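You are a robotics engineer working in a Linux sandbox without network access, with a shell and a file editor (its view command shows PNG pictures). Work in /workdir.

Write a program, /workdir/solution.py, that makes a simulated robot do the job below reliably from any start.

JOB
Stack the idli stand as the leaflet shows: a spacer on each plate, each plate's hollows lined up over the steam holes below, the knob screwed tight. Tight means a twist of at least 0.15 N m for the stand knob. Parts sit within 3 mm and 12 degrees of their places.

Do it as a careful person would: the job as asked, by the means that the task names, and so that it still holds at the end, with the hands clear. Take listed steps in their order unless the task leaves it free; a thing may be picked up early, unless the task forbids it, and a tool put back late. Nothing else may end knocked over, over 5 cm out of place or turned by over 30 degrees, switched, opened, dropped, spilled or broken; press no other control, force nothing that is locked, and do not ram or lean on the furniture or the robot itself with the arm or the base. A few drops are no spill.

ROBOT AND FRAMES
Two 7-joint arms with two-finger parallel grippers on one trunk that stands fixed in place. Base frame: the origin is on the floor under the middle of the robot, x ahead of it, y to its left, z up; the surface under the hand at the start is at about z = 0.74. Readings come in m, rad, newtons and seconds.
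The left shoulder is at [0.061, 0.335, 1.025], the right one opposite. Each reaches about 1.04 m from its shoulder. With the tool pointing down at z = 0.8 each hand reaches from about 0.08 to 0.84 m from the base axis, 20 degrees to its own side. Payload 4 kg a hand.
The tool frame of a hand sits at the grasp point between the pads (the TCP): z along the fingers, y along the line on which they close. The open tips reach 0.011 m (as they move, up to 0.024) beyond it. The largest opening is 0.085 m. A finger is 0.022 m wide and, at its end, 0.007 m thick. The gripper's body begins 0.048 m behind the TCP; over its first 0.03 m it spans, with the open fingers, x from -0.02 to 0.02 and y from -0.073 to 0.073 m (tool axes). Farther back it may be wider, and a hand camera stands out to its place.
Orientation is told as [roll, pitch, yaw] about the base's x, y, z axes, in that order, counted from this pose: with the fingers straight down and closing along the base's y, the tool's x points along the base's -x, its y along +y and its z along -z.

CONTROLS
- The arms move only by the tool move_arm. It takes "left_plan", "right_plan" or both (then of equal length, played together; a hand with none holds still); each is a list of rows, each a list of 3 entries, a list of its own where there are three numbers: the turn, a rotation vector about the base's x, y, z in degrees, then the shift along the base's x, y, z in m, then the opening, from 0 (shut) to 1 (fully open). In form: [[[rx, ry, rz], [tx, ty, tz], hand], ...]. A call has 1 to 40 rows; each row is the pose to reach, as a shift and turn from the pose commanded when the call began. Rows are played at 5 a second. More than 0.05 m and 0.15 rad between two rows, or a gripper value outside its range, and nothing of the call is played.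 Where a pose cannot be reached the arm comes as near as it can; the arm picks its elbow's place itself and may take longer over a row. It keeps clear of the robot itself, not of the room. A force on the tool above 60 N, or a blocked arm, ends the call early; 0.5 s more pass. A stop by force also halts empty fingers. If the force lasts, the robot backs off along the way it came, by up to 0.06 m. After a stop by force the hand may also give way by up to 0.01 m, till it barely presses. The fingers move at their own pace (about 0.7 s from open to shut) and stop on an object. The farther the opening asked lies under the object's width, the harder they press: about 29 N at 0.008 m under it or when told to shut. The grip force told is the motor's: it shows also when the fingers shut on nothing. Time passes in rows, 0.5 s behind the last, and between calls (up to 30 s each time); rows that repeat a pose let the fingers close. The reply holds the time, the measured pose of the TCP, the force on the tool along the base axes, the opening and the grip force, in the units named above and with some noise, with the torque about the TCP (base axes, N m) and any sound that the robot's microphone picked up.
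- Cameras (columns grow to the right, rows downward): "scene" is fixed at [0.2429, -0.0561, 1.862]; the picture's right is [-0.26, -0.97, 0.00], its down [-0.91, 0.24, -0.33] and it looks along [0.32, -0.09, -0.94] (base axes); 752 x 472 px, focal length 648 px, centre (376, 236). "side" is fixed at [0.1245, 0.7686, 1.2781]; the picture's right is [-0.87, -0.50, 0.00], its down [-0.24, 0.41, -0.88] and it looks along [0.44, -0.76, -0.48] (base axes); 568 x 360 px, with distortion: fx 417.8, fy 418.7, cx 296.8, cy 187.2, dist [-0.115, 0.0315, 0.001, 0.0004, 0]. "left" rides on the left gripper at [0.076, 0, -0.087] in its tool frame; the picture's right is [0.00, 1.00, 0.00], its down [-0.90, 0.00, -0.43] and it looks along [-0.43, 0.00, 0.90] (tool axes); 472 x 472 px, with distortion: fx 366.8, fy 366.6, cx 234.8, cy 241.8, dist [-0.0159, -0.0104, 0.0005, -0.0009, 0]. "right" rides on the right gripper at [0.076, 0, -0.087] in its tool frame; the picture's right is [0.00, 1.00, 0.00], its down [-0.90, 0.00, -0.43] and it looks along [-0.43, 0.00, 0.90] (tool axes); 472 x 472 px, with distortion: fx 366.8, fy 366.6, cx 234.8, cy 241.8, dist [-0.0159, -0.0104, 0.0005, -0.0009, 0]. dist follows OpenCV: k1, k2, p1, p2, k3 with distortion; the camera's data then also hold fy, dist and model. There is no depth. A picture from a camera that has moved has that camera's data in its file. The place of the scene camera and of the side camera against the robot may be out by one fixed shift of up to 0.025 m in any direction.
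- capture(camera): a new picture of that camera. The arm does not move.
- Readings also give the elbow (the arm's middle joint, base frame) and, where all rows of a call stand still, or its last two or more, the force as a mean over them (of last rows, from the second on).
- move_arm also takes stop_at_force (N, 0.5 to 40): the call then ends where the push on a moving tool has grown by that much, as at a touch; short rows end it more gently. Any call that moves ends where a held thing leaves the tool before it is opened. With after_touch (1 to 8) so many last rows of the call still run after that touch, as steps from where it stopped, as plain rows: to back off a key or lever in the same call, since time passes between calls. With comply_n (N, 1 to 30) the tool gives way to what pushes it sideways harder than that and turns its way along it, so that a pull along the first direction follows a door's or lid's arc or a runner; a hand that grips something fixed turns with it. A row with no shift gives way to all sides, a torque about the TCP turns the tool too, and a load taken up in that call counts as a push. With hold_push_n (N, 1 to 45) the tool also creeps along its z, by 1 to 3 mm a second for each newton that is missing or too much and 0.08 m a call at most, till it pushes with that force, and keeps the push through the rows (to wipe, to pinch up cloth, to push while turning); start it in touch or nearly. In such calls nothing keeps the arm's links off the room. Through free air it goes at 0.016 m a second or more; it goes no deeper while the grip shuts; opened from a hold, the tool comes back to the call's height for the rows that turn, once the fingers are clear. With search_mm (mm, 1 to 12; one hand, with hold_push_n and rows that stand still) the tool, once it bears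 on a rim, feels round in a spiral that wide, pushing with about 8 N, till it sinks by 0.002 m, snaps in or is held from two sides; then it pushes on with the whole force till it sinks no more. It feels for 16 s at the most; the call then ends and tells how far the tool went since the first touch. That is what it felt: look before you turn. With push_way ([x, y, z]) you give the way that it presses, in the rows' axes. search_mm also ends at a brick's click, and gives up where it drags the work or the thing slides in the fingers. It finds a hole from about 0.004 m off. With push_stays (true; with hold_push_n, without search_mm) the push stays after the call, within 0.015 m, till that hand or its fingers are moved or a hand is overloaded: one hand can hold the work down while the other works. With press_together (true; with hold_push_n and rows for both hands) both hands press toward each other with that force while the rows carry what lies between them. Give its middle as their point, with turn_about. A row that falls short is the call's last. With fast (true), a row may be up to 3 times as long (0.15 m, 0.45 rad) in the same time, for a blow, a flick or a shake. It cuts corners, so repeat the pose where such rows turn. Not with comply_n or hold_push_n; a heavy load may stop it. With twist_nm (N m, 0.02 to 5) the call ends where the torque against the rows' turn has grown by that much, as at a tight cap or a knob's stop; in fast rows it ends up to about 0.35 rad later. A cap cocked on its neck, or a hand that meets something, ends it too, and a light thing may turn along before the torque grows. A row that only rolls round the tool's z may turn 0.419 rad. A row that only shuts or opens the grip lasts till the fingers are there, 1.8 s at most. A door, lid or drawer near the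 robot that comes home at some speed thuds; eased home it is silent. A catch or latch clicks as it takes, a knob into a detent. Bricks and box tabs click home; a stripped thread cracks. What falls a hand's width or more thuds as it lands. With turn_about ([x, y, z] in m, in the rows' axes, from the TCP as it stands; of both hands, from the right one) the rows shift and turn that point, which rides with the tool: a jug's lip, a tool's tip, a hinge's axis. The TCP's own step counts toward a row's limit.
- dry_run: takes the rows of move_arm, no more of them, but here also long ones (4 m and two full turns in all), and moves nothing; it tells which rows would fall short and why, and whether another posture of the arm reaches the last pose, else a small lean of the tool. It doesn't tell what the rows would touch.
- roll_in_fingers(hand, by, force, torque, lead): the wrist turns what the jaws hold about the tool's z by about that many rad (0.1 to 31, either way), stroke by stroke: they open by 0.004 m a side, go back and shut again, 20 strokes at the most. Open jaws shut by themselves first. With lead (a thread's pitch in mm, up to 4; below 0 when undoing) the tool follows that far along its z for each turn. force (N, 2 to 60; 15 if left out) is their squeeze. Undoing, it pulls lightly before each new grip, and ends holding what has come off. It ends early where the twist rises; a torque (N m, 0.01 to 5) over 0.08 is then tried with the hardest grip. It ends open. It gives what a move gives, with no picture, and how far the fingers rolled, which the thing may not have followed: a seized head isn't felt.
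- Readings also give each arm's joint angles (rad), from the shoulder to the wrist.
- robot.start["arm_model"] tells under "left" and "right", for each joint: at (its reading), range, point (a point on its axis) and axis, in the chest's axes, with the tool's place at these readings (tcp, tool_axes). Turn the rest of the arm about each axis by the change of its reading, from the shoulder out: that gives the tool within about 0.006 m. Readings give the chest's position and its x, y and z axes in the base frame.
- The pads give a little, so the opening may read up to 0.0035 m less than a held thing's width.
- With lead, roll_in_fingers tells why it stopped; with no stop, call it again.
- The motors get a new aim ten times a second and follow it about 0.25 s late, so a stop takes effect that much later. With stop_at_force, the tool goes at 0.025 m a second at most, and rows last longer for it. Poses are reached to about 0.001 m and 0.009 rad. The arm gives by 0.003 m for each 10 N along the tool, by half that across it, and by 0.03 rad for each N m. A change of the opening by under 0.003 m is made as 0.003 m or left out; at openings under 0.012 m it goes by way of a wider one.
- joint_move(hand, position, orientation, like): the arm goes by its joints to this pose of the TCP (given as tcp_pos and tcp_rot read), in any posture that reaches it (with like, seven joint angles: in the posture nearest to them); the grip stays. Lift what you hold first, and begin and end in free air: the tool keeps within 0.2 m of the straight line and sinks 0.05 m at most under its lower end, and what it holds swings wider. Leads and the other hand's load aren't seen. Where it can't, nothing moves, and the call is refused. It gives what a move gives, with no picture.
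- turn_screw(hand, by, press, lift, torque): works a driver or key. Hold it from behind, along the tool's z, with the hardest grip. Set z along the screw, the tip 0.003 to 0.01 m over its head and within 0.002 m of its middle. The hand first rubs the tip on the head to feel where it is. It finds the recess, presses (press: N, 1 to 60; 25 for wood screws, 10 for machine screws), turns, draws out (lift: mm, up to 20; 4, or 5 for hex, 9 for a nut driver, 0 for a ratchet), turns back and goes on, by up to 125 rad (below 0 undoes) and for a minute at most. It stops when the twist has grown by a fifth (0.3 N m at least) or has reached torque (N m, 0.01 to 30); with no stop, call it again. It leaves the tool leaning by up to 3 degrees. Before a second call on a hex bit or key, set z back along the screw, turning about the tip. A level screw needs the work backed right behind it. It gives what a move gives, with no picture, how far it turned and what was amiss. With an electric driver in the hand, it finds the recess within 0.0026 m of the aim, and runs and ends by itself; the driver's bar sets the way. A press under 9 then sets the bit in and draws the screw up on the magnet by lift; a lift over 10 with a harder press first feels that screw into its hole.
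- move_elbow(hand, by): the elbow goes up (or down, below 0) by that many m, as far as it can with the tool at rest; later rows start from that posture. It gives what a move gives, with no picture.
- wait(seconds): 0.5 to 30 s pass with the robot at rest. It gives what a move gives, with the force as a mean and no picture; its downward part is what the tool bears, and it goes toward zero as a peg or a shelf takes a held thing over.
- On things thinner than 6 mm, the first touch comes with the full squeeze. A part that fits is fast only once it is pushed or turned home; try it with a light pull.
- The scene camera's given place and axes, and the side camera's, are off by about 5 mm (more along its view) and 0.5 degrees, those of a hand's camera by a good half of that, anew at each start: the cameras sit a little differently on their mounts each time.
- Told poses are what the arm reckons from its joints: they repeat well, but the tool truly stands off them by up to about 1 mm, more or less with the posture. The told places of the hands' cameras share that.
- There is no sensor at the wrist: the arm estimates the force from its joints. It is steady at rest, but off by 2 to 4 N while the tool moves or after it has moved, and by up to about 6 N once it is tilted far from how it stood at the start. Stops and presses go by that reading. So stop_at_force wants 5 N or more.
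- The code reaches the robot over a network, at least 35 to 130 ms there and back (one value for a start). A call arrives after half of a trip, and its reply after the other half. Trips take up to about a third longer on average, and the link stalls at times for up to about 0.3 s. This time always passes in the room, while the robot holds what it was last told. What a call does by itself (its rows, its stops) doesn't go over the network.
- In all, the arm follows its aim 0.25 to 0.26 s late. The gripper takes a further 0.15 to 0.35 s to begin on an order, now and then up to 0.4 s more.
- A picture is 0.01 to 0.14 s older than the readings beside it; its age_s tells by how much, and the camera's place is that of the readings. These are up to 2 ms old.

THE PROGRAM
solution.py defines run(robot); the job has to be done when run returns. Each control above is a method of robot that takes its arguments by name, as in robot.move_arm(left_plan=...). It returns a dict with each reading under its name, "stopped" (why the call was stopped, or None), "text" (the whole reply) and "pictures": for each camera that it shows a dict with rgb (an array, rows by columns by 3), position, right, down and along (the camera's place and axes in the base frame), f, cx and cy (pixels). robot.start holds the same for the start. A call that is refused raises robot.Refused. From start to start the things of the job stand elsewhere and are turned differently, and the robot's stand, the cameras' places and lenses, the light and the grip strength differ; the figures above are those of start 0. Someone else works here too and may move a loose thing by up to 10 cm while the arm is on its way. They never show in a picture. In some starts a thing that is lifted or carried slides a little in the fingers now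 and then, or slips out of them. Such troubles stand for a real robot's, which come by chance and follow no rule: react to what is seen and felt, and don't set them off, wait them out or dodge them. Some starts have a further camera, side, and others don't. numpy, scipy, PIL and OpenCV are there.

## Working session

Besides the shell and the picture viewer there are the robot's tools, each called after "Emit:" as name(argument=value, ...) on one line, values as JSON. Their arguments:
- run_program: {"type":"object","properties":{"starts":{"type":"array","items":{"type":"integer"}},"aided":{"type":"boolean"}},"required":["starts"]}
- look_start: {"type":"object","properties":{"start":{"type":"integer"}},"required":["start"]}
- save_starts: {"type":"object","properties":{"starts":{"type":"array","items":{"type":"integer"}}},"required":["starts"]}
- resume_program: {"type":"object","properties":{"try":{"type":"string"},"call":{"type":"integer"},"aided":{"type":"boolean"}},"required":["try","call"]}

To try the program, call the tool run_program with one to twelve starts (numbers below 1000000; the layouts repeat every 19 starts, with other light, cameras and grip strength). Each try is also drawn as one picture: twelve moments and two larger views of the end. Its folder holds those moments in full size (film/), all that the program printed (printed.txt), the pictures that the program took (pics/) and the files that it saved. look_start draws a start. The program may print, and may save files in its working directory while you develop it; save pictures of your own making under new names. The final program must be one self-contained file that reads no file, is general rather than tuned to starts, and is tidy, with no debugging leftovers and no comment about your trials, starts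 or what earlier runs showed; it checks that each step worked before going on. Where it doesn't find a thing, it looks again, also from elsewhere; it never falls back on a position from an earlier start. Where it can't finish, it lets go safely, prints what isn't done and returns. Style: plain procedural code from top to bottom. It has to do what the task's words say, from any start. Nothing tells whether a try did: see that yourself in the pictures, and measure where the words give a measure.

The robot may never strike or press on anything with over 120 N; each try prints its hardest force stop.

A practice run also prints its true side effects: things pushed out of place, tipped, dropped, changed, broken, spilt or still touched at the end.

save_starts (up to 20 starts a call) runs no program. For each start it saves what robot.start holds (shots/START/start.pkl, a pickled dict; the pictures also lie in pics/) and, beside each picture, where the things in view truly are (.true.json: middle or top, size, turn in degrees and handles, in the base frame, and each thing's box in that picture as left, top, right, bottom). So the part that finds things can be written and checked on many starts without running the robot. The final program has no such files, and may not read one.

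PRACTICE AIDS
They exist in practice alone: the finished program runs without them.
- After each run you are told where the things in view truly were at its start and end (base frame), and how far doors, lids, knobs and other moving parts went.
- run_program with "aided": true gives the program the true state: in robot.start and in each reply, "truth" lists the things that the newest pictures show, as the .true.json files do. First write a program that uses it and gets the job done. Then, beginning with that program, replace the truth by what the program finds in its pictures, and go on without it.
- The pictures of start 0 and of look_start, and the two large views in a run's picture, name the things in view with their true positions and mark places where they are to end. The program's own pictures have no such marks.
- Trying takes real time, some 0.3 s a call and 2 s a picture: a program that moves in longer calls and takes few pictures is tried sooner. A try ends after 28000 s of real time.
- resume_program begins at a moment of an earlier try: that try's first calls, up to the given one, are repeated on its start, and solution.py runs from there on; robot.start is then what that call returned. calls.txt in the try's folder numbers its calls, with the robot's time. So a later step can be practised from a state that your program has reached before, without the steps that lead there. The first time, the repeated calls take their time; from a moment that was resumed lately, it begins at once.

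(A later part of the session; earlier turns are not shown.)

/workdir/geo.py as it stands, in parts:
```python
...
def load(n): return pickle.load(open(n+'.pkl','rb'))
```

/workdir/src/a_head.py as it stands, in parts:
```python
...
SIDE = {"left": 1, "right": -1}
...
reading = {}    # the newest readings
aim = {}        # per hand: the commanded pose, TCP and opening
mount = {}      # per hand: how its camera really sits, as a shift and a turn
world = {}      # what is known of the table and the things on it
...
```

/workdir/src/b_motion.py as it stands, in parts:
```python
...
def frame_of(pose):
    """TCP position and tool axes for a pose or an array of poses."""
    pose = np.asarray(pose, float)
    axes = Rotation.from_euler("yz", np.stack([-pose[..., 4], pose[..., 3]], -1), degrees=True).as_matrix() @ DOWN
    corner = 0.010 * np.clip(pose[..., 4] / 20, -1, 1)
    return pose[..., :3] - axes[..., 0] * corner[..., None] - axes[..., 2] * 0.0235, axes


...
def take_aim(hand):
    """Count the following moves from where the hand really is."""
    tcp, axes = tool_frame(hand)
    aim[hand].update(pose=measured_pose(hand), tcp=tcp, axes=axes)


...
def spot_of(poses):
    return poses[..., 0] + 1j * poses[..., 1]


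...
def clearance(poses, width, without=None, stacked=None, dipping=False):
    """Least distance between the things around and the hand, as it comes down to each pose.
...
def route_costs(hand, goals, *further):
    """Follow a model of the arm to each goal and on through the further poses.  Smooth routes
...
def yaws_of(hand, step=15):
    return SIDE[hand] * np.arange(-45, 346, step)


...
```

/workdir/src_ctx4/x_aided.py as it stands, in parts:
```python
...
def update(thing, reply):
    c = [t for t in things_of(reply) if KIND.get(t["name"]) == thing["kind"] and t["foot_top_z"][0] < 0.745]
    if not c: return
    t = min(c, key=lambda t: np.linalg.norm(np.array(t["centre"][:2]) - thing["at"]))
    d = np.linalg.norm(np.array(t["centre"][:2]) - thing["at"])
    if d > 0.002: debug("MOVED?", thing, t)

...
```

Emit:
run_program(starts=[9,10,1,2,5,6], aided=true)

```text
start 9: the program ran to its end; ended at 2975 s after 1417 calls; force stops 0; side effects: none; picture: runs/023_start9/film.png
truly, at the start (base frame, m): idli stand base middle [0.66, 0.05, 0.824], turned 90.0 degrees; idli plate middle [0.658, 0.253, 0.754], turned 89.0 degrees; plate spacer middle [0.533, 0.361, 0.748], turned -115.0 degrees; idli plate middle [0.7, -0.15, 0.754], turned 65.0 degrees; plate spacer middle [0.49, -0.18, 0.748], turned -12.0 degrees; idli plate middle [0.679, 0.515, 0.754], turned -84.0 degrees; plate spacer middle [0.45, 0.127, 0.748], turned -51.0 degrees; idli plate middle [0.565, -0.337, 0.754], turned 85.0 degrees; plate spacer middle [0.56, 0.001, 0.748], turned -27.0 degrees; stand knob middle [0.484, 0.005, 0.755], turned -150.0 degrees
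truly, at the end (base frame, m): idli stand base middle [0.661, 0.051, 0.824], turned 90.0 degrees; idli plate middle [0.661, 0.051, 0.77], turned 90.0 degrees; plate spacer middle [0.533, 0.361, 0.748], turned -115.0 degrees; idli plate middle [0.661, 0.05, 0.802], turned 45.0 degrees; plate spacer middle [0.5, -0.099, 0.749], turned -55.0 degrees; idli plate middle [0.679, 0.515, 0.754], turned -84.0 degrees; plate spacer middle [0.661, 0.051, 0.824], turned -80.0 degrees; idli plate middle [0.661, 0.051, 0.834], turned 89.0 degrees; stand knob middle [0.484, 0.005, 0.755], turned -150.0 degrees
663+0.0513j) [('plate', (0.681+0.517j)), ('spacer', (0.534+0.363j)), ('knob', (0.486+0.007j))]
[2437] table (-0.6799999999999997, 0.6850000000000014) 0.8650000000000007 ['spacer']
[2467] stray spacer 0 [ 0.5012 -0.0999  0.7545 -0.4704  0.815   0.3384] 0.522 [([0.5, -0.099, 0.749], 90)]
[2516] stray spacer 0 [ 0.5001 -0.0987  0.7488  0.8241  0.5663  0.0102] 0.581 [([0.5, -0.099, 0.749], 90)]
[2516] righting 4.23 ('right', array([   0.5001,   -0.0987,    0.7448, -235.5045,    0.    ]), array([   0.5   ,   -0.1   ,    0.7425, -235.5045,    0.    ]))
[2528] down [-0.0609  0.0206 -0.031 ]
[2530] gripped 0.0161 ((-0.2+0.2j), 4.1, 'tilt', 90, 'yaw', 179)
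[2576] stock 5 (0.6629+0.0511j) [('plate', (0.68+0.516j)), ('spacer', (0.534+0.363j)), ('knob', (0.486+0.007j))]
[2606] stock 5 (0.6629+0.0511j) [('plate', (0.68+0.516j)), ('spacer', (0.534+0.363j)), ('knob', (0.486+0.007j))]
[2644] stock 5 (0.6629+0.0511j) [('plate', (0.68+0.517j)), ('spacer', (0.534+0.363j)), ('knob', (0.486+0.007j))]
[2644] table (-0.6799999999999997, 0.6850000000000014) 0.8650000000000007 ['spacer']
[2674] stray spacer 0 [ 0.5019 -0.1006  0.7545 -0.4978  0.7961  0.3441] 0.516 [([0.5, -0.1, 0.749], 90)]
[2723] stray spacer 0 [ 0.5006 -0.0998  0.7489 -0.8198 -0.5725  0.0081] 0.591 [([0.5, -0.1, 0.749], 90)]
[2723] righting 4.22 ('right', array([   0.5006,   -0.0998,    0.7449, -235.0711,    0.    ]), array([   0.5   ,   -0.1   ,    0.7425, -235.0711,    0.    ]))
[2736] down [ 0.5511 -0.432  -0.0417]
[2738] gripped 0.0161 ((0.8+0.8j), 4.0, 'tilt', 90, 'yaw', 180)
[2782] stock 5 (0.6633+0.0511j) [('plate', (0.68+0.517j)), ('spacer', (0.534+0.363j)), ('knob', (0.487+0.007j))]
[2811] stock 5 (0.6633+0.0511j) [('plate', (0.68+0.517j)), ('spacer', (0.534+0.363j)), ('knob', (0.487+0.007j))]
[2849] stock 5 (0.6633+0.0511j) [('plate', (0.681+0.517j)), ('spacer', (0.534+0.363j)), ('knob', (0.487+0.007j))]
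[2849] table (-0.6849999999999997, 0.6850000000000014) 0.8650000000000007 ['spacer']
[2879] stray spacer 0 [ 0.5013 -0.1001  0.7543 -0.4809  0.8089  0.3383] 0.517 [([0.5, -0.099, 0.749], 90)]
[2928] stray spacer 0 [ 0.5001 -0.0991  0.7489 -0.8157 -0.578   0.0224] 0.591 [([0.5, -0.099, 0.749], 90)]
[2928] righting 4.3 ('right', array([   0.5001,   -0.0991,    0.7449, -234.6781,    0.    ]), array([   0.5   ,   -0.1   ,    0.7425, -234.6781,    0.    ]))
[2940] down [0.1123 0.2516 0.0638]
[2942] gripped 0.0161 (0.4j, 4.0, 'tilt', 90, 'yaw', 180)
Not done: spacer, plate, spacer, knob, tightening the knob

start 10: the program ran to its end; ended at 4319 s after 1785 calls; force stops 0; side effects: none; picture: runs/023_start10/film.png
truly, at the start (base frame, m): idli stand base middle [0.472, -0.012, 0.824], turned 18.0 degrees; idli plate middle [0.577, 0.232, 0.754], turned 103.0 degrees; plate spacer middle [0.585, -0.05, 0.748], turned 146.0 degrees; idli plate middle [0.605, -0.235, 0.754], turned -93.0 degrees; plate spacer middle [0.337, -0.227, 0.748], turned -11.0 degrees; idli plate middle [0.398, 0.325, 0.754], turned 119.0 degrees; plate spacer middle [0.364, -0.019, 0.748], turned 95.0 degrees; idli plate middle [0.514, -0.503, 0.754], turned 179.0 degrees; plate spacer middle [0.321, -0.047, 0.748], turned -167.0 degrees; stand knob middle [0.429, -0.149, 0.755], turned -17.0 degrees; idli stand leaflet middle [0.833, -0.048, 0.873], turned -91.0 degrees
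truly, at the end (base frame, m): idli stand base middle [0.472, -0.012, 0.824], turned 18.0 degrees; idli plate middle [0.577, 0.232, 0.754], turned 103.0 degrees; plate spacer middle [0.497, -0.139, 0.748], turned 130.0 degrees; idli plate middle [0.55, -0.168, 0.756], turned -71.0 degrees; plate spacer middle [0.337, -0.227, 0.748], turned -11.0 degrees; idli plate middle [0.398, 0.325, 0.754], turned 119.0 degrees; plate spacer middle [0.425, 0.155, 0.748], turned 125.0 degrees; idli plate middle [0.514, -0.503, 0.754], turned 179.0 degrees; plate spacer middle [0.321, -0.047, 0.748], turned -167.0 degrees; stand knob middle [0.429, -0.149, 0.755], turned -17.0 degrees
  0.6422 -0.4487  0.6215] 0.318 []
Setback: a spacer is nowhere to be seen.
[3929] TRUTH [('base', [0.472, -0.012, 0.824], 18.0, 0), ('plate', [0.577, 0.232, 0.754], 103.0, 0), ('spacer', [0.497, -0.139, 0.748], 130.0, 0), ('plate', [0.55, -0.168, 0.756], -71.0, 2), ('spacer', [0.337, -0.227, 0.748], -11.0, 0), ('plate', [0.398, 0.325, 0.754], 119.0, 0), ('spacer', [0.425, 0.155, 0.748], 125.0, 0), ('plate', [0.514, -0.503, 0.754], 179.0, 0), ('spacer', [0.321, -0.047, 0.748], -167.0, 0), ('knob', [0.429, -0.149, 0.755], -17.0, 0)]
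[3965] stock 0 (0.472-0.0117j) [('plate', (0.551-0.167j)), ('plate', (0.578+0.231j)), ('plate', (0.399+0.325j)), ('plate', (0.515-0.503j)), ('spacer', (0.426+0.155j)), ('spacer', (0.322-0.047j)), ('spacer', (0.338-0.227j)), ('knob', (0.431-0.149j))]
[3995] stock 0 (0.472-0.0117j) [('plate', (0.551-0.167j)), ('plate', (0.578+0.231j)), ('plate', (0.399+0.324j)), ('plate', (0.515-0.503j)), ('spacer', (0.425+0.155j)), ('spacer', (0.322-0.047j)), ('spacer', (0.338-0.226j)), ('knob', (0.429-0.149j))]
[4035] stock 0 (0.472-0.0117j) [('plate', (0.551-0.167j)), ('plate', (0.577+0.231j)), ('plate', (0.399+0.324j)), ('plate', (0.515-0.503j)), ('spacer', (0.425+0.155j)), ('spacer', (0.322-0.047j)), ('spacer', (0.338-0.226j)), ('knob', (0.429-0.149j))]
[4035] table (-0.6749999999999997, 0.6800000000000015) 0.7300000000000005 ['spacer']
[4068] stray spacer 0 [ 0.1806 -0.0028  0.7558 -0.8775 -0.0089  0.4794] 0.507 []
[4118] stray spacer 0 [ 0.1741  0.0104  0.7424 -0.7595 -0.0614  0.6477] 0.277 []
[4159] stray spacer 0.014 [ 0.4746 -0.1288  0.7495 -0.7908  0.4065  0.4576] 0.376 [([0.497, -0.139, 0.748], 0)]
[4203] stray spacer 0.014 [ 0.4673 -0.5152  0.7626 -0.2744  0.6222  0.7332] 0.338 []
[4250] stray spacer 0.014 [ 0.5079  0.2602  0.7575 -0.6418  0.3296  0.6924] 0.34 []
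[4295] stray spacer 0.014 [ 0.3724  0.3987  0.7474 -0.0571  0.8999  0.4324] 0.366 []
Setback: a spacer is nowhere to be seen.
[4295] TRUTH [('base', [0.472, -0.012, 0.824], 18.0, 0), ('plate', [0.577, 0.232, 0.754], 103.0, 0), ('spacer', [0.497, -0.139, 0.748], 130.0, 0), ('plate', [0.55, -0.168, 0.756], -71.0, 2), ('spacer', [0.337, -0.227, 0.748], -11.0, 0), ('plate', [0.398, 0.325, 0.754], 119.0, 0), ('spacer', [0.425, 0.155, 0.748], 125.0, 0), ('plate', [0.514, -0.503, 0.754], 179.0, 0), ('spacer', [0.321, -0.047, 0.748], -167.0, 0), ('knob', [0.429, -0.149, 0.755], -17.0, 0)]
Not done: plate, spacer, plate, spacer, plate, spacer, plate, spacer, knob, tightening the knob

start 1: the program ran to its end; ended at 1568 s after 769 calls; force stops 0; side effects: none; picture: runs/023_start1/film.png
truly, at the start (base frame, m): idli stand base middle [0.638, -0.058, 0.824], turned 8.0 degrees; idli plate middle [0.62, 0.147, 0.754], turned 92.0 degrees; plate spacer middle [0.372, -0.176, 0.748], turned 5.0 degrees; idli plate middle [0.656, -0.268, 0.754], turned 180.0 degrees; plate spacer middle [0.473, -0.073, 0.748], turned 101.0 degrees; idli plate middle [0.528, 0.44, 0.754], turned 138.0 degrees; plate spacer middle [0.478, 0.082, 0.748], turned -150.0 degrees; idli plate middle [0.434, -0.391, 0.754], turned 89.0 degrees; plate spacer middle [0.459, 0.126, 0.748], turned -60.0 degrees; stand knob middle [0.478, -0.179, 0.755], turned 40.0 degrees; idli stand leaflet middle [0.876, -0.132, 0.873], turned -86.0 degrees
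truly, at the end (base frame, m): idli stand base middle [0.641, -0.058, 0.824], turned -2.0 degrees; idli plate middle [0.641, -0.058, 0.77], turned 78.0 degrees; plate spacer middle [0.642, -0.058, 0.888], turned 53.0 degrees; idli plate middle [0.642, -0.057, 0.802], turned -147.0 degrees; plate spacer middle [0.642, -0.057, 0.824], turned 60.0 degrees; idli plate middle [0.641, -0.057, 0.866], turned 123.0 degrees; plate spacer middle [0.641, -0.057, 0.792], turned 170.0 degrees; idli plate middle [0.642, -0.057, 0.834], turned 78.0 degrees; plate spacer middle [0.641, -0.057, 0.856], turned 91.0 degrees; stand knob middle [0.641, -0.058, 0.911], turned -46.0 degrees; idli stand leaflet middle [0.876, -0.132, 0.873], turned -86.0 degrees
75 -0.4282 -0.2116]
[1295] plan knob 0.69 ('right', array([   0.4789,   -0.1793,    0.7496, -240.    ,   15.    ]), array([   0.6389,   -0.0568,    0.9126, -270.    ,   15.    ]))
[1298] stand (0.6398-0.058j) 44.3 10 (0.8+0j)
[1301] see knob ((1.2-0.3j), 0.0)
[1303] see knob ((0.6+0.5j), 0.0)
[1308] picked knob -0.0003 0.0315 35.8 ((-0.4-0j), 6.3, 'tilt', 0, 'yaw', 279)
[1308] low leg [-0.027, -0.099, -0.159] [-0.144 -0.109 -0.16  26.923  0.   ]
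[1310] watch (-0.1+0.1j) True
[1317] peck 0j 4.6 ((0.2-0j), 6.1, 'tilt', 0, 'yaw', 279)
[1323] strokes ('right', array([  0.6398,  -0.058 ,   0.9126, -30.    ,   0.    ]), 270) 1.168527769623247
[1333] stand (0.6402-0.0581j) 44.3 9 (0.2-0.1j)
[1348] free 270 [0.1, 0.7, 5.3] 0.06
[1372] free 540 [-0.4, 0.6, 5.4] 0.02
[1395] free 810 [-0.5, 1.2, 4.4] 0.15
[1418] free 1080 [-1.2, 1.4, 5.8] 0.06
[1440] free 1350 [-1.3, 0.3, 5.8] 0.1
[1463] free 1620 [-0.6, 0.6, 6.2] 0.12
[1487] free 1890 [-2.4, 0.7, 5.0] 0.11
[1491] knob 1890 ([0.64, -0.058, 0.912], -79.0) ([0.64, -0.058], 8.0) rel 273.0 [88.0, -137.0, 88.0, 134.0]
[1508] step 1905 [-3.4, -0.3, 15.6] -0.08 0.9064 None
[1509] step 1920 [-2.5, 0.1, 14.6] 0.09 0.9064 None
[1510] step 1935 [-2.0, 0.3, 15.1] 0.04 0.9063 None
[1512] step 1950 [-3.8, 0.4, 15.1] -0.06 0.9063 None
[1513] step 1965 [-2.9, 0.3, 14.3] 0.15 0.9062 None
[1514] step 1980 [-3.5, 0.2, 14.3] 0.03 0.9061 0.1
[1516] step 1995 [-2.7, -0.4, 16.0] 0.02 0.9061 None
[1517] step 2010 [-2.6, 0.2, 14.7] 0.03 0.9059 None
[1518] step 2025 [-1.1, 1.4, 13.6] -0.01 0.9059 None
[1520] step 2040 [-0.3, 0.9, 14.2] 0.06 0.9058 None
[1521] step 2055 [-1.3, 0.8, 13.4] 0.05 0.9057 None
[1522] step 2070 [-2.9, 0.6, 12.0] 0.09 0.9056 None
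[1524] step 2085 [-1.7, -0.4, 12.5] -0.11 0.9056 None
[1525] step 2100 [-0.6, -0.5, 13.8] 0.07 0.9055 None
[1527] step 2115 [-0.1, 0.4, 12.6] 0.03 0.9054 None
[1528] step 2130 [-0.8, 0.1, 13.6] 0.04 0.9054 None
[1529] step 2145 [-1.3, 0.4, 12.5] -0.01 0.9053 None
[1531] step 2160 [-1.8, 1.5, 13.7] 0.08 0.9052 None
[1534] knob 2160 ([0.64, -0.058, 0.911], 11.0) ([0.64, -0.058], 8.0) rel 3.0 [88.0, -137.0, 88.0, 133.0]
[1551] step 2175 [-2.5, -0.1, 15.7] 0.15 0.9059 0.1
[1552] step 2190 [-4.4, -0.5, 16.0] 0.2 0.9058 0.2
[1554] step 2205 [-2.8, -0.8, 15.5] 0.33 0.9053 0.6
[1555] step 2220 [0.1, -0.4, 15.6] 0.15 0.9051 9.8
[1561] knob 2220 ([0.641, -0.058, 0.911], -46.0) ([0.641, -0.058], -2.0) rel 316.0 [78.0, -147.0, 78.0, 123.0]
Done: the stand is stacked and the knob tightened with 0.22 N m.

start 2: the program ran to its end; ended at 1057 s after 500 calls; force stops 0; side effects: none; picture: runs/023_start2/film.png
truly, at the start (base frame, m): idli stand base middle [0.663, -0.085, 0.824], turned 91.0 degrees; idli plate middle [0.712, 0.129, 0.754], turned 91.0 degrees; plate spacer middle [0.509, -0.002, 0.748], turned -18.0 degrees; idli plate middle [0.719, -0.316, 0.754], turned 57.0 degrees; plate spacer middle [0.467, -0.298, 0.748], turned 177.0 degrees; idli plate middle [0.547, 0.255, 0.754], turned 123.0 degrees; plate spacer middle [0.547, -0.187, 0.748], turned 156.0 degrees; idli plate middle [0.551, -0.438, 0.754], turned 93.0 degrees; plate spacer middle [0.511, 0.069, 0.748], turned 75.0 degrees; stand knob middle [0.488, -0.11, 0.755], turned 132.0 degrees
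truly, at the end (base frame, m): idli stand base middle [0.664, -0.085, 0.824], turned 90.0 degrees; idli plate middle [0.663, -0.084, 0.77], turned 91.0 degrees; plate spacer middle [0.664, -0.085, 0.792], turned 14.0 degrees; idli plate middle [0.663, -0.084, 0.802], turned 46.0 degrees; plate spacer middle [0.664, -0.085, 0.888], turned 147.0 degrees; idli plate middle [0.664, -0.084, 0.866], turned 136.0 degrees; plate spacer middle [0.664, -0.084, 0.824], turned 107.0 degrees; idli plate middle [0.663, -0.084, 0.834], turned 91.0 degrees; plate spacer middle [0.664, -0.084, 0.856], turned 137.0 degrees; stand knob middle [0.664, -0.085, 0.912], turned 58.0 degrees
0.2j), 3.8, 'tilt', 0, 'yaw', 212)
[736] seat True [ 0.4687 -0.2125  0.4124]
[743] plan plate 1.11 ('left', array([  0.5473,   0.2557,   0.7573, 270.    ,  25.    ]), array([  0.6627,  -0.0849,   0.8693, 283.0141,  25.    ]))
[746] stand (0.6626-0.0849j) 0.9 12 (-0.4+0.1j)
[750] see plate ((0.1+0.6j), 32.9)
[751] see plate ((0.4+0.3j), 32.8)
[757] picked plate 0.0001 0.0172 40.1 ((0.5+0.1j), -3.4, 'tilt', 0, 'yaw', 213)
[757] low leg [0.099, 0.027, -0.033] [-0.068  0.201 -0.148 -7.69   0.   ]
[760] watch (-0.1-0.1j) True
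[767] peck 0j 13.0 ((0.1+0.4j), -3.3, 'tilt', 0, 'yaw', 213)
[772] seat True [ 0.304  -0.2104  0.2141]
[777] stand (0.663-0.0849j) 46.0 12 0.1j
[780] yaw off -0.1
[780] plan spacer 0.91 ('right', array([   0.4667,   -0.2987,    0.7433, -240.    ,   15.    ]), array([   0.663 ,   -0.0849,    0.8833, -270.    ,   15.    ]))
[783] stand (0.6626-0.0851j) 46.4 9 (-0.4-0.1j)
[788] see spacer ((0.2+0.1j), 0.0)
[789] see spacer ((0.2+0.4j), 0.0)
[795] picked spacer 0.0005 0.0181 40.1 ((0.4+0.1j), 4.5, 'tilt', 0, 'yaw', 57)
[795] low leg [0.07, -0.002, -0.062] [-0.115 -0.125 -0.16  17.692  0.   ]
[797] watch (0.1+0j) True
[805] peck 0j 12.7 ((1+0.1j), 4.4, 'tilt', 0, 'yaw', 57)
[809] seat True [ 0.536  -0.1106  0.1872]
[816] plan knob 0.8 ('right', array([  0.487 ,  -0.1099,   0.7493, -60.    ,  15.    ]), array([  0.6626,  -0.0851,   0.9123, -30.    ,  15.    ]))
[826] stand (0.6631-0.0851j) 46.3 12 (0.1-0.1j)
[830] see knob ((-0.7+1.2j), 0.0)
[832] see knob ((-1+1.3j), 0.0)
[837] picked knob 0.0 0.0316 39.3 ((1.5+0.4j), 6.2, 'tilt', 0, 'yaw', 192)
[837] low leg [-0.043, -0.115, -0.175] [ -0.171  -0.023  -0.16  -29.231   0.   ]
[839] watch (-0-0j) True
[846] peck 0j 4.3 ((1.6+0.6j), 6.1, 'tilt', 0, 'yaw', 193)
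[859] strokes ('right', array([  0.6631,  -0.0851,   0.9123, -45.    ,   0.    ]), 270) 1.485747028328178
[870] stand (0.6629-0.0847j) 46.3 12 (-1.1+0.3j)
[885] free 270 [-1.6, -1.9, 4.5] 0.14
[908] free 540 [1.9, 0.1, 2.7] 0.39
[930] free 810 [0.7, -1.0, 5.5] 0.19
[952] free 1080 [0.3, 0.9, 2.5] 0.39
[976] free 1350 [0.6, -0.4, 2.4] 0.25
[999] free 1620 [1.9, -1.7, 2.4] 0.27
[1021] free 1890 [0.6, 0.9, 4.0] 0.33
[1024] knob 1890 ([0.663, -0.085, 0.912], 73.0) ([0.663, -0.085], 90.0) rel 343.0 [91.0, 46.0, 91.0, 136.0]
[1043] step 1905 [-1.5, -2.6, 14.4] 0.25 0.9054 -0.0
[1048] knob 1905 ([0.664, -0.085, 0.912], 58.0) ([0.664, -0.085], 90.0) rel 328.0 [91.0, 46.0, 91.0, 136.0]
Done: the stand is stacked and the knob tightened with 0.28 N m.

start 5: the program ran to its end; ended at 3385 s after 1531 calls; force stops 0; side effects: idli spacer1 on the floor; picture: runs/023_start5/film.png
truly, at the start (base frame, m): idli stand base middle [0.641, -0.041, 0.824], turned 86.0 degrees; idli plate middle [0.692, 0.149, 0.754], turned 99.0 degrees; plate spacer middle [0.498, -0.032, 0.748], turned 121.0 degrees; idli plate middle [0.701, -0.249, 0.754], turned 67.0 degrees; plate spacer middle [0.489, -0.243, 0.748], turned 14.0 degrees; idli plate middle [0.547, 0.305, 0.754], turned 123.0 degrees; plate spacer middle [0.562, 0.126, 0.748], turned -83.0 degrees; idli plate middle [0.579, -0.494, 0.754], turned 2.0 degrees; plate spacer middle [0.547, 0.072, 0.748], turned -169.0 degrees; stand knob middle [0.505, -0.178, 0.755], turned -29.0 degrees
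truly, at the end (base frame, m): idli stand base middle [0.643, -0.042, 0.824], turned 86.0 degrees; idli plate middle [0.644, -0.042, 0.77], turned 99.0 degrees; plate spacer middle [0.643, -0.041, 0.856], turned 92.0 degrees; idli plate middle [0.644, -0.042, 0.802], turned 54.0 degrees; plate spacer middle [0.886, -0.081, 0.009], turned 176.0 degrees; idli plate middle [0.644, -0.042, 0.834], turned -171.0 degrees; plate spacer middle [0.644, -0.042, 0.824], turned -54.0 degrees; idli plate middle [0.644, -0.042, 0.866], turned 52.0 degrees; plate spacer middle [0.643, -0.042, 0.792], turned -140.0 degrees; stand knob middle [0.505, -0.178, 0.755], turned -29.0 degrees
 0), ('spacer', [0.644, -0.042, 0.824], -54.0, 0), ('plate', [0.644, -0.041, 0.866], 54.0, 0), ('spacer', [0.643, -0.042, 0.792], -140.0, 0), ('knob', [0.505, -0.178, 0.755], -29.0, 0)]
[2927] stock 7 (0.6439-0.041j) [('knob', (0.505-0.178j))]
[2957] stock 7 (0.6439-0.041j) [('knob', (0.505-0.178j))]
[2995] stock 7 (0.6439-0.041j) [('knob', (0.505-0.178j))]
[2995] table (-0.6849999999999997, 0.6700000000000015) 0.8700000000000007 ['spacer']
[3023] stray spacer 0 [ 0.1795 -0.1542  0.7534 -0.8818  0.0107  0.4714] 0.501 []
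[3082] stray spacer 0 [ 0.1836 -0.1556  0.75   -0.7013  0.0082  0.7129] 0.231 []
[3116] stray spacer 0.126 [ 0.5634 -0.0624  0.8746  0.9422  0.3274  0.0718] 0.411 []
[3116] righting 2.61 ('left', array([  0.5634,  -0.0624,   0.8706, 199.161 ,   0.    ]), array([  0.5  ,   0.07 ,   0.743, 244.161, -55.   ]))
[3129] down [ 0.1523 -0.0329  0.0181]
[3131] gripped 0.0044 ((-82.4+5.8j), -15.2, 'tilt', 0, 'yaw', 253)
Setback: the fingers missed the spacer.
[3131] TRUTH [('base', [0.643, -0.042, 0.824], 86.0, 0), ('plate', [0.644, -0.042, 0.77], 99.0, 0), ('spacer', [0.643, -0.042, 0.856], 92.0, 0), ('plate', [0.644, -0.042, 0.802], 54.0, 0), ('spacer', [0.886, -0.081, 0.009], 176.0, 90), ('plate', [0.644, -0.042, 0.834], -171.0, 0), ('spacer', [0.644, -0.042, 0.824], -54.0, 0), ('plate', [0.644, -0.042, 0.866], 52.0, 1), ('spacer', [0.643, -0.042, 0.792], -140.0, 0), ('knob', [0.505, -0.178, 0.755], -29.0, 0)]
[3172] stock 7 (0.6442-0.0414j) [('knob', (0.505-0.178j))]
[3201] stock 7 (0.6442-0.0414j) [('knob', (0.505-0.178j))]
[3239] stock 7 (0.6442-0.0414j) [('knob', (0.505-0.178j))]
[3239] table (-0.6799999999999997, 0.6650000000000014) 0.8700000000000007 ['spacer']
[3267] stray spacer 0 [ 0.1588 -0.0002  0.7498 -0.882  -0.0058  0.4711] 0.495 []
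[3319] stray spacer 0 [ 0.1592  0.0041  0.7488 -0.7663  0.0256  0.642 ] 0.325 []
[3359] stray spacer 0.126 [ 0.708  -0.0846  0.8633  0.636  -0.3195  0.7025] 0.385 []
Setback: a spacer is nowhere to be seen.
[3359] TRUTH [('base', [0.643, -0.042, 0.824], 86.0, 0), ('plate', [0.644, -0.042, 0.77], 99.0, 0), ('spacer', [0.643, -0.041, 0.856], 92.0, 0), ('plate', [0.644, -0.042, 0.802], 54.0, 0), ('spacer', [0.886, -0.081, 0.009], 176.0, 90), ('plate', [0.644, -0.042, 0.834], -171.0, 0), ('spacer', [0.644, -0.042, 0.824], -54.0, 0), ('plate', [0.644, -0.042, 0.866], 52.0, 0), ('spacer', [0.643, -0.042, 0.792], -140.0, 0), ('knob', [0.505, -0.178, 0.755], -29.0, 0)]
Not done: spacer, knob, tightening the knob

start 6: the program ran to its end; ended at 1430 s after 678 calls; force stops 0; side effects: none; picture: runs/023_start6/film.png
truly, at the start (base frame, m): idli stand base middle [0.47, 0.007, 0.824], turned -180.0 degrees; idli plate middle [0.582, 0.199, 0.754], turned 94.0 degrees; plate spacer middle [0.531, 0.388, 0.748], turned 7.0 degrees; idli plate middle [0.55, -0.2, 0.754], turned 65.0 degrees; plate spacer middle [0.585, 0.057, 0.748], turned -117.0 degrees; idli plate middle [0.388, 0.448, 0.754], turned 74.0 degrees; plate spacer middle [0.386, 0.291, 0.748], turned 165.0 degrees; idli plate middle [0.387, -0.358, 0.754], turned 98.0 degrees; plate spacer middle [0.607, -0.395, 0.748], turned -21.0 degrees; stand knob middle [0.328, -0.071, 0.755], turned 127.0 degrees; idli stand leaflet middle [0.816, 0.104, 0.873], turned -95.0 degrees
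truly, at the end (base frame, m): idli stand base middle [0.473, 0.006, 0.824], turned 171.0 degrees; idli plate middle [0.474, 0.006, 0.77], turned 53.0 degrees; plate spacer middle [0.473, 0.006, 0.824], turned -36.0 degrees; idli plate middle [0.473, 0.006, 0.802], turned 98.0 degrees; plate spacer middle [0.473, 0.006, 0.888], turned -159.0 degrees; idli plate middle [0.474, 0.006, 0.866], turned 7.0 degrees; plate spacer middle [0.474, 0.005, 0.792], turned 83.0 degrees; idli plate middle [0.474, 0.006, 0.834], turned 52.0 degrees; plate spacer middle [0.474, 0.006, 0.856], turned 29.0 degrees; stand knob middle [0.473, 0.006, 0.911], turned 72.0 degrees
58,  0.9123,  0.    , 15.    ]))
[1148] stand (0.4728+0.0056j) 18.0 12 (0.8-0.4j)
[1152] see knob ((-1.1-1j), 0.0)
[1153] see knob ((-0.9-0.6j), 0.0)
[1158] picked knob 0.0002 0.0316 33.1 ((1.2+0j), 6.2, 'tilt', 0, 'yaw', 127)
[1158] low leg [-0.023, -0.095, -0.155] [-0.123 -0.065 -0.16   0.     0.   ]
[1160] watch (0.1-0j) True
[1166] peck 0j 0.4 ((0.5+0.6j), 6.1, 'tilt', 0, 'yaw', 127)
[1172] peck (2.6+0j) -0.4 
[1177] peck 0j 0.9 ((0.8+0.6j), 5.6, 'tilt', 0, 'yaw', 127)
[1182] peck (1.3+2.3j) -0.5 
[1187] peck (-1.3+2.3j) 4.2 
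[1200] strokes ('left', array([  0.4728,   0.0056,   0.9123, 255.    ,   0.    ]), 270) 1.0619507544862068
[1203] stand (0.4727+0.006j) 18.0 8 (0.7-1j)
[1218] free 270 [-2.5, 2.0, 4.9] -0.02
[1241] free 540 [-0.2, -2.1, 6.0] -0.01
[1265] free 810 [-0.6, 0.7, 5.6] 0.05
[1288] free 1080 [-1.1, -0.1, 8.9] 0.07
[1310] free 1350 [-1.6, 0.3, 7.0] 0.01
[1332] free 1620 [-0.8, -0.5, 5.0] -0.09
[1355] free 1890 [-2.3, 0.1, 6.4] -0.02
[1359] knob 1890 ([0.473, 0.006, 0.912], 37.0) ([0.473, 0.006], 180.0) rel 217.0 [63.0, 107.0, 62.0, 17.0]
[1374] step 1905 [-2.3, 1.4, 15.5] -0.01 0.9057 None
[1376] step 1920 [-2.1, 2.5, 14.8] -0.1 0.9056 None
[1377] step 1935 [-1.4, 0.7, 15.3] -0.01 0.9056 None
[1378] step 1950 [-2.6, 0.2, 14.7] -0.09 0.9055 None
[1380] step 1965 [-2.4, 0.8, 15.2] -0.07 0.9054 None
[1381] step 1980 [-2.6, 0.5, 14.4] 0.02 0.9053 None
[1382] step 1995 [-0.9, 1.6, 15.3] -0.06 0.9052 None
[1384] step 2010 [-3.3, 1.9, 14.9] -0.02 0.9052 None
[1385] step 2025 [-2.3, 1.3, 14.6] -0.08 0.9051 None
[1386] step 2040 [-3.1, 1.4, 15.6] 0.01 0.9051 None
[1388] step 2055 [-2.5, 0.4, 12.5] -0.13 0.905 None
[1389] step 2070 [-1.8, 0.3, 14.1] -0.04 0.9049 None
[1390] step 2085 [-2.7, 1.7, 13.9] -0.06 0.9049 None
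[1392] step 2100 [-1.4, 0.4, 13.9] -0.08 0.9048 None
[1393] step 2115 [-1.6, 1.4, 13.5] -0.04 0.9048 None
[1395] step 2130 [-1.6, 0.0, 14.4] 0.02 0.9045 None
[1396] step 2145 [-1.9, 0.7, 13.2] 0.05 0.9045 None
[1397] step 2160 [-0.9, 0.7, 13.7] 0.12 0.9044 0.9
[1401] knob 2160 ([0.473, 0.006, 0.911], 127.0) ([0.473, 0.006], 180.0) rel 307.0 [62.0, 107.0, 61.0, 16.0]
[1417] step 2175 [-2.5, 0.5, 18.4] 0.13 0.9051 0.1
[1418] step 2190 [-4.1, 1.2, 18.1] 0.19 0.9051 0.3
[1420] step 2205 [-3.3, 1.2, 18.4] 0.41 0.905 0.6
[1422] step 2220 [-1.0, -1.2, 16.7] 0.37 0.9039 8.9
[1427] knob 2220 ([0.473, 0.006, 0.911], 72.0) ([0.473, 0.006], 171.0) rel 261.0 [53.0, 98.0, 52.0, 7.0]
Done: the stand is stacked and the knob tightened with 0.32 N m.
```

```bash
cd /workdir && cat > show.sh <<'E'
#!/bin/bash
for r in "$@"; do echo "=== $r"; grep -v "TRUTH\|\] see \|low leg\|\] watch\|\] stand \|\] free \|\] step \|\] table \|calibrated\|\] knob \|\] picked\|\] plan \|seat True\|yaw off\|peck 0j 1[23]" runs/$r/printed.txt | sed 's/array//g; s/  */ /g; s/\] stock \([0-9]\) \(([^)]*)\).*/] stock \1 \2/' | cut -c1-${W:-200} | head -${N:-45}; done
E
chmod +x show.sh; ./show.sh 023_start1 023_start2 023_start6; N=22 ./show.sh 023_start9 023_start5
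```

```text
=== 023_start1
[51] stock 0 (0.6371-0.0588j)
[112] stock 0 (0.6382-0.0575j)
[139] DROP PLAN [5, 0]
[145] DROPPED plate 10 12 [ 0.6373 -0.057 0.9178 269.8515 36.6695]
Setback: forced drop.
[178] stock 1 (0.6393-0.0591j)
[249] move fell short right [ 0.639 -0.059 0.918 -255.962 25. ] [ 0.0164 -0.2041 0.0029] ['stopped in row 5 (right hand): the held thing left the tool; the commanded pose is now the measured one']
Setback: a part slipped out of the right hand.
[282] stock 2 (0.6396-0.0589j)
[450] DROPPED spacer 10 14 [ 0.6383 -0.057 0.9284 299.8272 15.1834]
Setback: forced drop.
[483] stock 5 (0.6402-0.0577j)
[512] stock 5 (0.6402-0.0577j)
[551] stock 5 (0.6402-0.0577j)
[592] probe False 0.008
[598] stray spacer 0 [ 0.1764 0.0154 0.7504 -0.8718 0.0001 0.4898] 0.5 []
[646] stray spacer 0 [ 0.1707 0.0273 0.7399 -0.9918 0.0478 0.1188] 0.255 []
[682] stray spacer 0.094 [ 0.6142 -0.0423 0.8446 -0.8622 0.5063 0.014 ] 0.426 [([0.64, -0.058, 0.824], 0), ([0.614, -0.042, 0.844], 90)]
[682] righting 6.7 ('left', ([ 0.6132, -0.0382, 0.8398, 284.577 , 10. ]), ([ 0.5 , 0.06 , 0.7436, 239.577 , 10. ]))
[693] down [ 0.3064 -0.0608 0.3182]
[695] gripped 0.0241 ((3.7-0.4j), 3.7, 'tilt', 90, 'yaw', 133)
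[742] stock 5 (0.6407-0.0575j)
[771] stock 5 (0.6407-0.0575j)
[809] stock 5 (0.6407-0.0575j)
[840] stray spacer 0 [ 0.4983 0.0564 0.756 -0.9813 -0.1832 0.0596] 0.584 [([0.499, 0.056, 0.749], 90)]
[896] stray spacer 0 [ 0.4985 0.0569 0.7501 -0.2274 0.9736 0.0195] 0.603 [([0.499, 0.056, 0.749], 90)]
[896] righting 4.31 ('left', ([ 0.4985, 0.0569, 0.7461, 193.1456, 0. ]), ([ 0.5 , 0.06 , 0.7436, 193.1456, 0. ]))
[910] down [ 0.1496 0.4734 -0.3974]
[912] gripped 0.0161 ((-0.3+0.5j), 3.2, 'tilt', 90, 'yaw', 180)
[957] stock 5 (0.6408-0.0577j)
[987] stock 5 (0.6408-0.0577j)
[1026] stock 5 (0.6408-0.0577j)
[1057] stray spacer 0 [ 0.5 0.0601 0.7572 -0.971 -0.2198 0.0937] 0.589 [([0.5, 0.06, 0.749], 90)]
[1113] stray spacer 0 [ 0.4996 0.0601 0.7492 0.2673 -0.9634 0.0215] 0.579 [([0.5, 0.06, 0.749], 90)]
[1113] righting 2.22 ('left', ([ 0.5018, 0.0524, 0.7426, 285.5091, -20. ]), ([ 0.5 , 0.06 , 0.7436, 240.5091, 45. ]))
[1124] down [-0.5074 -0.1101 -0.2545]
[1126] gripped 0.0178 ((-8.1-0.1j), 6.5, 'tilt', 90, 'yaw', 90)
[1175] stock 5 (0.6409-0.0576j)
[1317] peck 0j 4.6 ((0.2-0j), 6.1, 'tilt', 0, 'yaw', 279)
[1323] strokes ('right', ([ 0.6398, -0.058 , 0.9126, -30. , 0. ]), 270) 1.168527769623247
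Done: the stand is stacked and the knob tightened with 0.22 N m.
=== 023_start2
[51] stock 0 (0.6641-0.0837j)
[111] stock 0 (0.6625-0.0855j)
[140] DROP PLAN [1, 4]
[185] DROPPED spacer 0 13 [ 0.561 -0.1746 0.8479 -259.113 37.1278]
Setback: forced drop.
[221] stock 1 (0.6627-0.0854j)
[254] stock 1 (0.6627-0.0854j)
[301] stock 1 (0.6629-0.0857j)
[334] stray spacer 0 [ 0.5349 -0.1918 0.7552 0.3087 0.8838 0.3515] 0.578 [([0.536, -0.19, 0.749], 90)]
[382] stray spacer 0 [ 0.5358 -0.1901 0.7494 0.9049 -0.4254 0.0178] 0.611 [([0.536, -0.19, 0.749], 90)]
[382] righting 2.4 ('right', ([ 0.5418, -0.1929, 0.7423, -25.1775, -30. ]), ([ 0.5 , -0.21 , 0.7433, -25.1775, 45. ]))
[402] down [-0.2281 0.0528 0.0938]
[403] gripped 0.0181 ((-6.2+0.1j), 6.6, 'tilt', 90, 'yaw', 90)
[464] stock 1 (0.663-0.0855j)
[617] DROPPED plate 1 13 [ 0.5996 -0.2845 0.9184 -270.6846 25.0956]
Setback: forced drop.
[653] stock 4 (0.6625-0.0857j)
[846] peck 0j 4.3 ((1.6+0.6j), 6.1, 'tilt', 0, 'yaw', 193)
[859] strokes ('right', ([ 0.6631, -0.0851, 0.9123, -45. , 0. ]), 270) 1.485747028328178
Done: the stand is stacked and the knob tightened with 0.28 N m.
=== 023_start6
[50] stock 0 (0.4696+0.0045j)
[112] stock 0 (0.4707+0.0058j)
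[140] DROP PLAN [1, 4]
[187] DROPPED spacer 7 13 [ 0.4664 0.022 0.9406 223.0631 36.8985]
Setback: forced drop.
[218] stock 1 (0.4714+0.0053j)
[250] stock 1 (0.4714+0.0053j)
[295] stock 1 (0.4714+0.0053j)
[343] probe False 0.008
[350] stray spacer 0 [ 0.1773 0.009 0.749 -0.8728 -0.0045 0.488 ] 0.505 []
[399] stray spacer 0 [ 0.176 0.0177 0.7438 -0.7156 0.0269 0.698 ] 0.254 []
[443] stray spacer 0.03 [ 0.4478 -0.0478 0.7681 -0.9563 0.2899 0.0373] 0.518 [([0.448, -0.047, 0.768], 90)]
[443] righting 4.73 ('right', ([ 0.4429, -0.0463, 0.7586, -16.8612, 40. ]), ([ 0.5 , 0.185 , 0.7433, -61.8612, -47.8606]))
[462] down [0.5585 1.0158 2.446 ]
[463] gripped 0.0181 ((4+0.9j), 4.2, 'tilt', 89, 'yaw', 89)
[485] move fell short right [ 0.5 0.185 1.05 -61.763 0. ] [-0.0016 0.0002 -0.0246] ['right hand out of reach, approached as far as the arm can: row 7 (row 7: joint 4 at its end (1 is at the shoulder);
[518] stock 1 (0.4723+0.0054j)
[672] DROPPED plate 9 13 [ 0.4733 0.0054 0.929 -229.9478 24.8091]
Setback: forced drop.
[704] stock 4 (0.4714+0.0047j)
[732] stock 4 (0.4715+0.0051j)
[770] stock 4 (0.4715+0.0051j)
[800] stray plate 0 [ 0.504 -0.0137 0.8772 0.6587 -0.4987 0.5634] 0.496 [([0.498, -0.009, 0.872], 56)]
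[863] stray plate 0 [ 0.5022 -0.0167 0.871 0.6811 -0.4789 0.5538] 0.264 [([0.498, -0.009, 0.872], 56)]
[899] stray plate 0 [ 0.5041 -0.0134 0.8764 0.6668 -0.4937 0.5583] 0.417 [([0.498, -0.009, 0.872], 56)]
[899] righting 1.58 ('right', ([ 0.5068, -0.0154, 0.8661, -36.5181, -50. ]), ([ 0.5 , -0.195 , 0.7573, -81.5181, 6.0622]))
[920] down [0.4026 0.1842 0.3172]
[921] gripped 0.0172 ((-11.7+0.4j), 5.6, 'tilt', 56, 'yaw', 126)
[976] stock 4 (0.4718+0.0054j)
[1166] peck 0j 0.4 ((0.5+0.6j), 6.1, 'tilt', 0, 'yaw', 127)
[1172] peck (2.6+0j) -0.4 
[1177] peck 0j 0.9 ((0.8+0.6j), 5.6, 'tilt', 0, 'yaw', 127)
[1182] peck (1.3+2.3j) -0.5 
[1187] peck (-1.3+2.3j) 4.2 
[1200] strokes ('left', ([ 0.4728, 0.0056, 0.9123, 255. , 0. ]), 270) 1.0619507544862068
Done: the stand is stacked and the knob tightened with 0.32 N m.
=== 023_start9
[51] stock 0 (0.656+0.0508j)
[111] stock 0 (0.662+0.0503j)
[163] DROP PLAN [5, 0]
[168] DROPPED plate 2 12 [ 0.6602 0.2303 0.9394 269.9883 37.1277]
Setback: forced drop.
[199] stock 0 (0.6619+0.0507j)
[468] DROPPED spacer 6 13 [ 0.629 0.0074 0.9398 -273.3688 24.981 ]
Setback: forced drop.
[500] stock 5 (0.6632+0.0508j)
[529] stock 5 (0.6632+0.0508j)
[567] stock 5 (0.6632+0.0508j)
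[596] stray spacer 0 [ 0.5537 -0.0677 0.7551 -0.5678 0.7621 0.311 ] 0.521 [([0.552, -0.067, 0.749], 90)]
[650] stray spacer 0 [ 0.5523 -0.0675 0.7496 -0.7639 -0.6451 0.0184] 0.605 [([0.552, -0.067, 0.749], 90)]
[650] righting 4.85 ('right', ([ 0.5575, -0.0736, 0.7424, -229.8174, 20. ]), ([ 0.5 , -0.1 , 0.7425, -229.8174, 20. ]))
[661] down [-0.3268 -0.1069 0.2094]
[663] gripped 0.0161 ((8.5-0.5j), 6.2, 'tilt', 90, 'yaw', 180)
[709] stock 5 (0.6632+0.0514j)
[738] stock 5 (0.6632+0.0514j)
[776] stock 5 (0.6632+0.0514j)
[806] stray spacer 0 [ 0.4968 -0.0942 0.7547 -0.5519 0.7664 0.3287] 0.525 [([0.495, -0.093, 0.749], 90)]
[857] stray spacer 0 [ 0.4955 -0.0935 0.7487 -0.7653 -0.6425 0.0395] 0.614 [([0.495, -0.093, 0.749], 90)]
[857] righting 4.41 ('right', ([ 0.4955, -0.0935, 0.7447, -229.9845, 0. ]), ([ 0.5 , -0.1 , 0.7425, -229.9845, 0. ]))
=== 023_start5
[52] stock 0 (0.6483-0.0398j)
[112] stock 0 (0.6422-0.0406j)
[140] DROP PLAN [7, 8]
[428] DROPPED spacer 8 15 [ 0.6064 -0.0895 0.9403 -262.81 14.8971]
Setback: forced drop.
[462] stock 7 (0.644-0.0412j)
[492] stock 7 (0.644-0.0412j)
[530] stock 7 (0.644-0.0412j)
[558] stray spacer 0 [ 0.1583 0.0059 0.7483 -0.8894 0.0081 0.4571] 0.499 []
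[607] stray spacer 0 [ 0.1551 0.0213 0.7474 -0.9999 0.0054 0.0087] 0.228 []
[646] stray spacer 0.126 [ 0.5655 -0.0485 0.8677 -0.8626 -0.099 0.4961] 0.363 []
Setback: a spacer is nowhere to be seen.
[686] stock 7 (0.644-0.0413j)
[715] stock 7 (0.644-0.0413j)
[752] stock 7 (0.644-0.0413j)
[780] stray spacer 0 [ 0.1592 0.0078 0.7501 -0.8768 -0.0037 0.4809] 0.498 []
[831] stray spacer 0 [ 0.1552 0.0256 0.7466 -0.9991 0.0412 0.0083] 0.23 []
[871] stray spacer 0.126 [ 0.5649 -0.0482 0.8665 -0.8672 -0.039 0.4964] 0.365 []
Setback: a spacer is nowhere to be seen.
[910] stock 7 (0.644-0.0411j)
[939] stock 7 (0.644-0.0411j)
[978] stock 7 (0.644-0.0411j)
```

```bash
cd /workdir && cat t_fit.py | head -30; cat > t_right.py <<'E'
import pickle, sys, numpy as np
src=''.join(open('src/'+f).read() for f in ['a_head.py','dbg.py','b_motion.py','c_seeing.py','d_steps.py','e_strays.py','f_job.py'])
exec(src)
def setup(run, t, things):
    L=pickle.load(open(f'runs/{run}/log.pkl','rb'))
    e=[e for e in L if e['reading']['clock']<=t][-1]
    reading.update(e['reading']); mount.update(e['mount'])
    world.update(table=e['table'],stand=e['stand'],stacked=e['stacked'],colour=e['colour'],ends=(-0.68,0.68),leaflet=0.86,things=[dict(kind=k,at=a) for k,a in things],tried=[])
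    for hand in SIDE:
        aim[hand]={"pose":np.array([0,0,0,SIDE[hand]*200,0.]),"width":0.085}; take_aim(hand)
    return L
if __name__=='__main__':
    setup('023_start9',2460,[('plate',0.68+0.516j),('spacer',0.534+0.363j),('knob',0.486+0.007j)])
    for hand in SIDE:
        aim[hand]['pose']
    lie=np.array([0.5001,-0.0987,0.7488,0.8241,0.5663,0.0102])
    azimuth = np.angle(spot_of(lie[3:]), deg=True)
    print(aim)
    for hand in SIDE:
        for yaw in yaws_of(hand):
            if abs((yaw+azimuth%15-azimuth+90)%180-90)>5: continue
            picks=np.array([[0,0,0,yaw+azimuth%15,lean] for lean in range(-50,41,10)])
            tcps,axes=frame_of(picks); picks[:,:3]=lie[:3]-axes[...,2]*0.0195-tcps; picks[:,2]=np.maximum(picks[:,2],world['table']+0.002)
            print(hand,round(yaw+azimuth%15),'\n clr',np.round(clearance(picks,0.033),3),'\n cost',np.round(route_costs(hand,picks),2))
E
python t_right.py
```

```text
import pickle,cv2,numpy as np,lg,importlib,sys
import solution as S
def entry(run,t):
    L=pickle.load(open(f'runs/{run}/log.pkl','rb'))
    e=min(L,key=lambda e:abs(e['reading']['clock']-t)); return e
def setup(e):
    e['pic']['rgb']=cv2.imdecode(e['pic']['png'],1)
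    S.mount.update(e['mount']); S.world.update(table=e['table'],colour=e['colour'],stand=e['stand'],stacked=e['stacked'])
    return S.view_of(e['hand'],e['pic'])
if __name__=='__main__':
    ims=[]
    for run,t in (('016_start0',480),('016_start10',535),('016_start12',334)):
        e=entry(run,t); v=setup(e); h=S.top_deck(e['stacked'])
        sp=S.square(e['stand'],0.1,0.0005); rgb=S.colours(v,sp,h); sh=S.hole_shade(rgb[...,1],0.0005)
        ims+= [rgb[...,::-1].astype(np.uint8), cv2.cvtColor((sh*400).clip(0,255).astype(np.uint8),cv2.COLOR_GRAY2BGR)]
        print(S.find_plates(v,h,e['stand'],0.03))
    lg.sheet(ims[0::2]+ims[1::2],'v/m.png',3,1.0)
{'left': {'pose': array([  0.5998,   0.3601,   1.0758, 269.8733,  -0.1146]), 'width': 0.085, 'tcp': array([0.5998, 0.3601, 1.0993]), 'axes': array([[ 0.0022,  1.    ,  0.004 ],
       [ 1.    , -0.0022,  0.002 ],
       [ 0.002 ,  0.004 , -1.    ]])}, 'right': {'pose': array([   0.5998,   -0.04  ,    1.0755, -269.988 ,   -0.1719]), 'width': 0.085, 'tcp': array([ 0.5998, -0.04  ,  1.099 ]), 'axes': array([[ 0.0002, -1.    ,  0.002 ],
       [-1.    , -0.0002, -0.003 ],
       [ 0.003 , -0.002 , -1.    ]])}}
left 34 
 clr [-0.019  0.001  0.018  0.034  0.044  0.048  0.052  0.057  0.061  0.063] 
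 cost [inf inf inf inf inf inf inf inf inf inf]
left 214 
 clr [ 0.065  0.063  0.061  0.057  0.052  0.034  0.011 -0.006 -0.018 -0.025] 
 cost [inf inf inf inf inf inf inf inf inf inf]
right 34 
 clr [-0.019  0.001  0.018  0.034  0.044  0.048  0.052  0.057  0.061  0.063] 
 cost [ inf  inf  inf 3.09 3.07 3.08 3.11  inf  inf  inf]
right -146 
 clr [ 0.065  0.063  0.061  0.057  0.052  0.034  0.011 -0.006 -0.018 -0.025] 
 cost [ inf  inf  inf  inf 2.97 2.95 2.93 2.93 3.15  inf]
right -326 
 clr [-0.019  0.001  0.018  0.034  0.044  0.048  0.052  0.057  0.061  0.063] 
 cost [ inf  inf  inf 2.86 2.87 2.9  2.93  inf  inf  inf]
```

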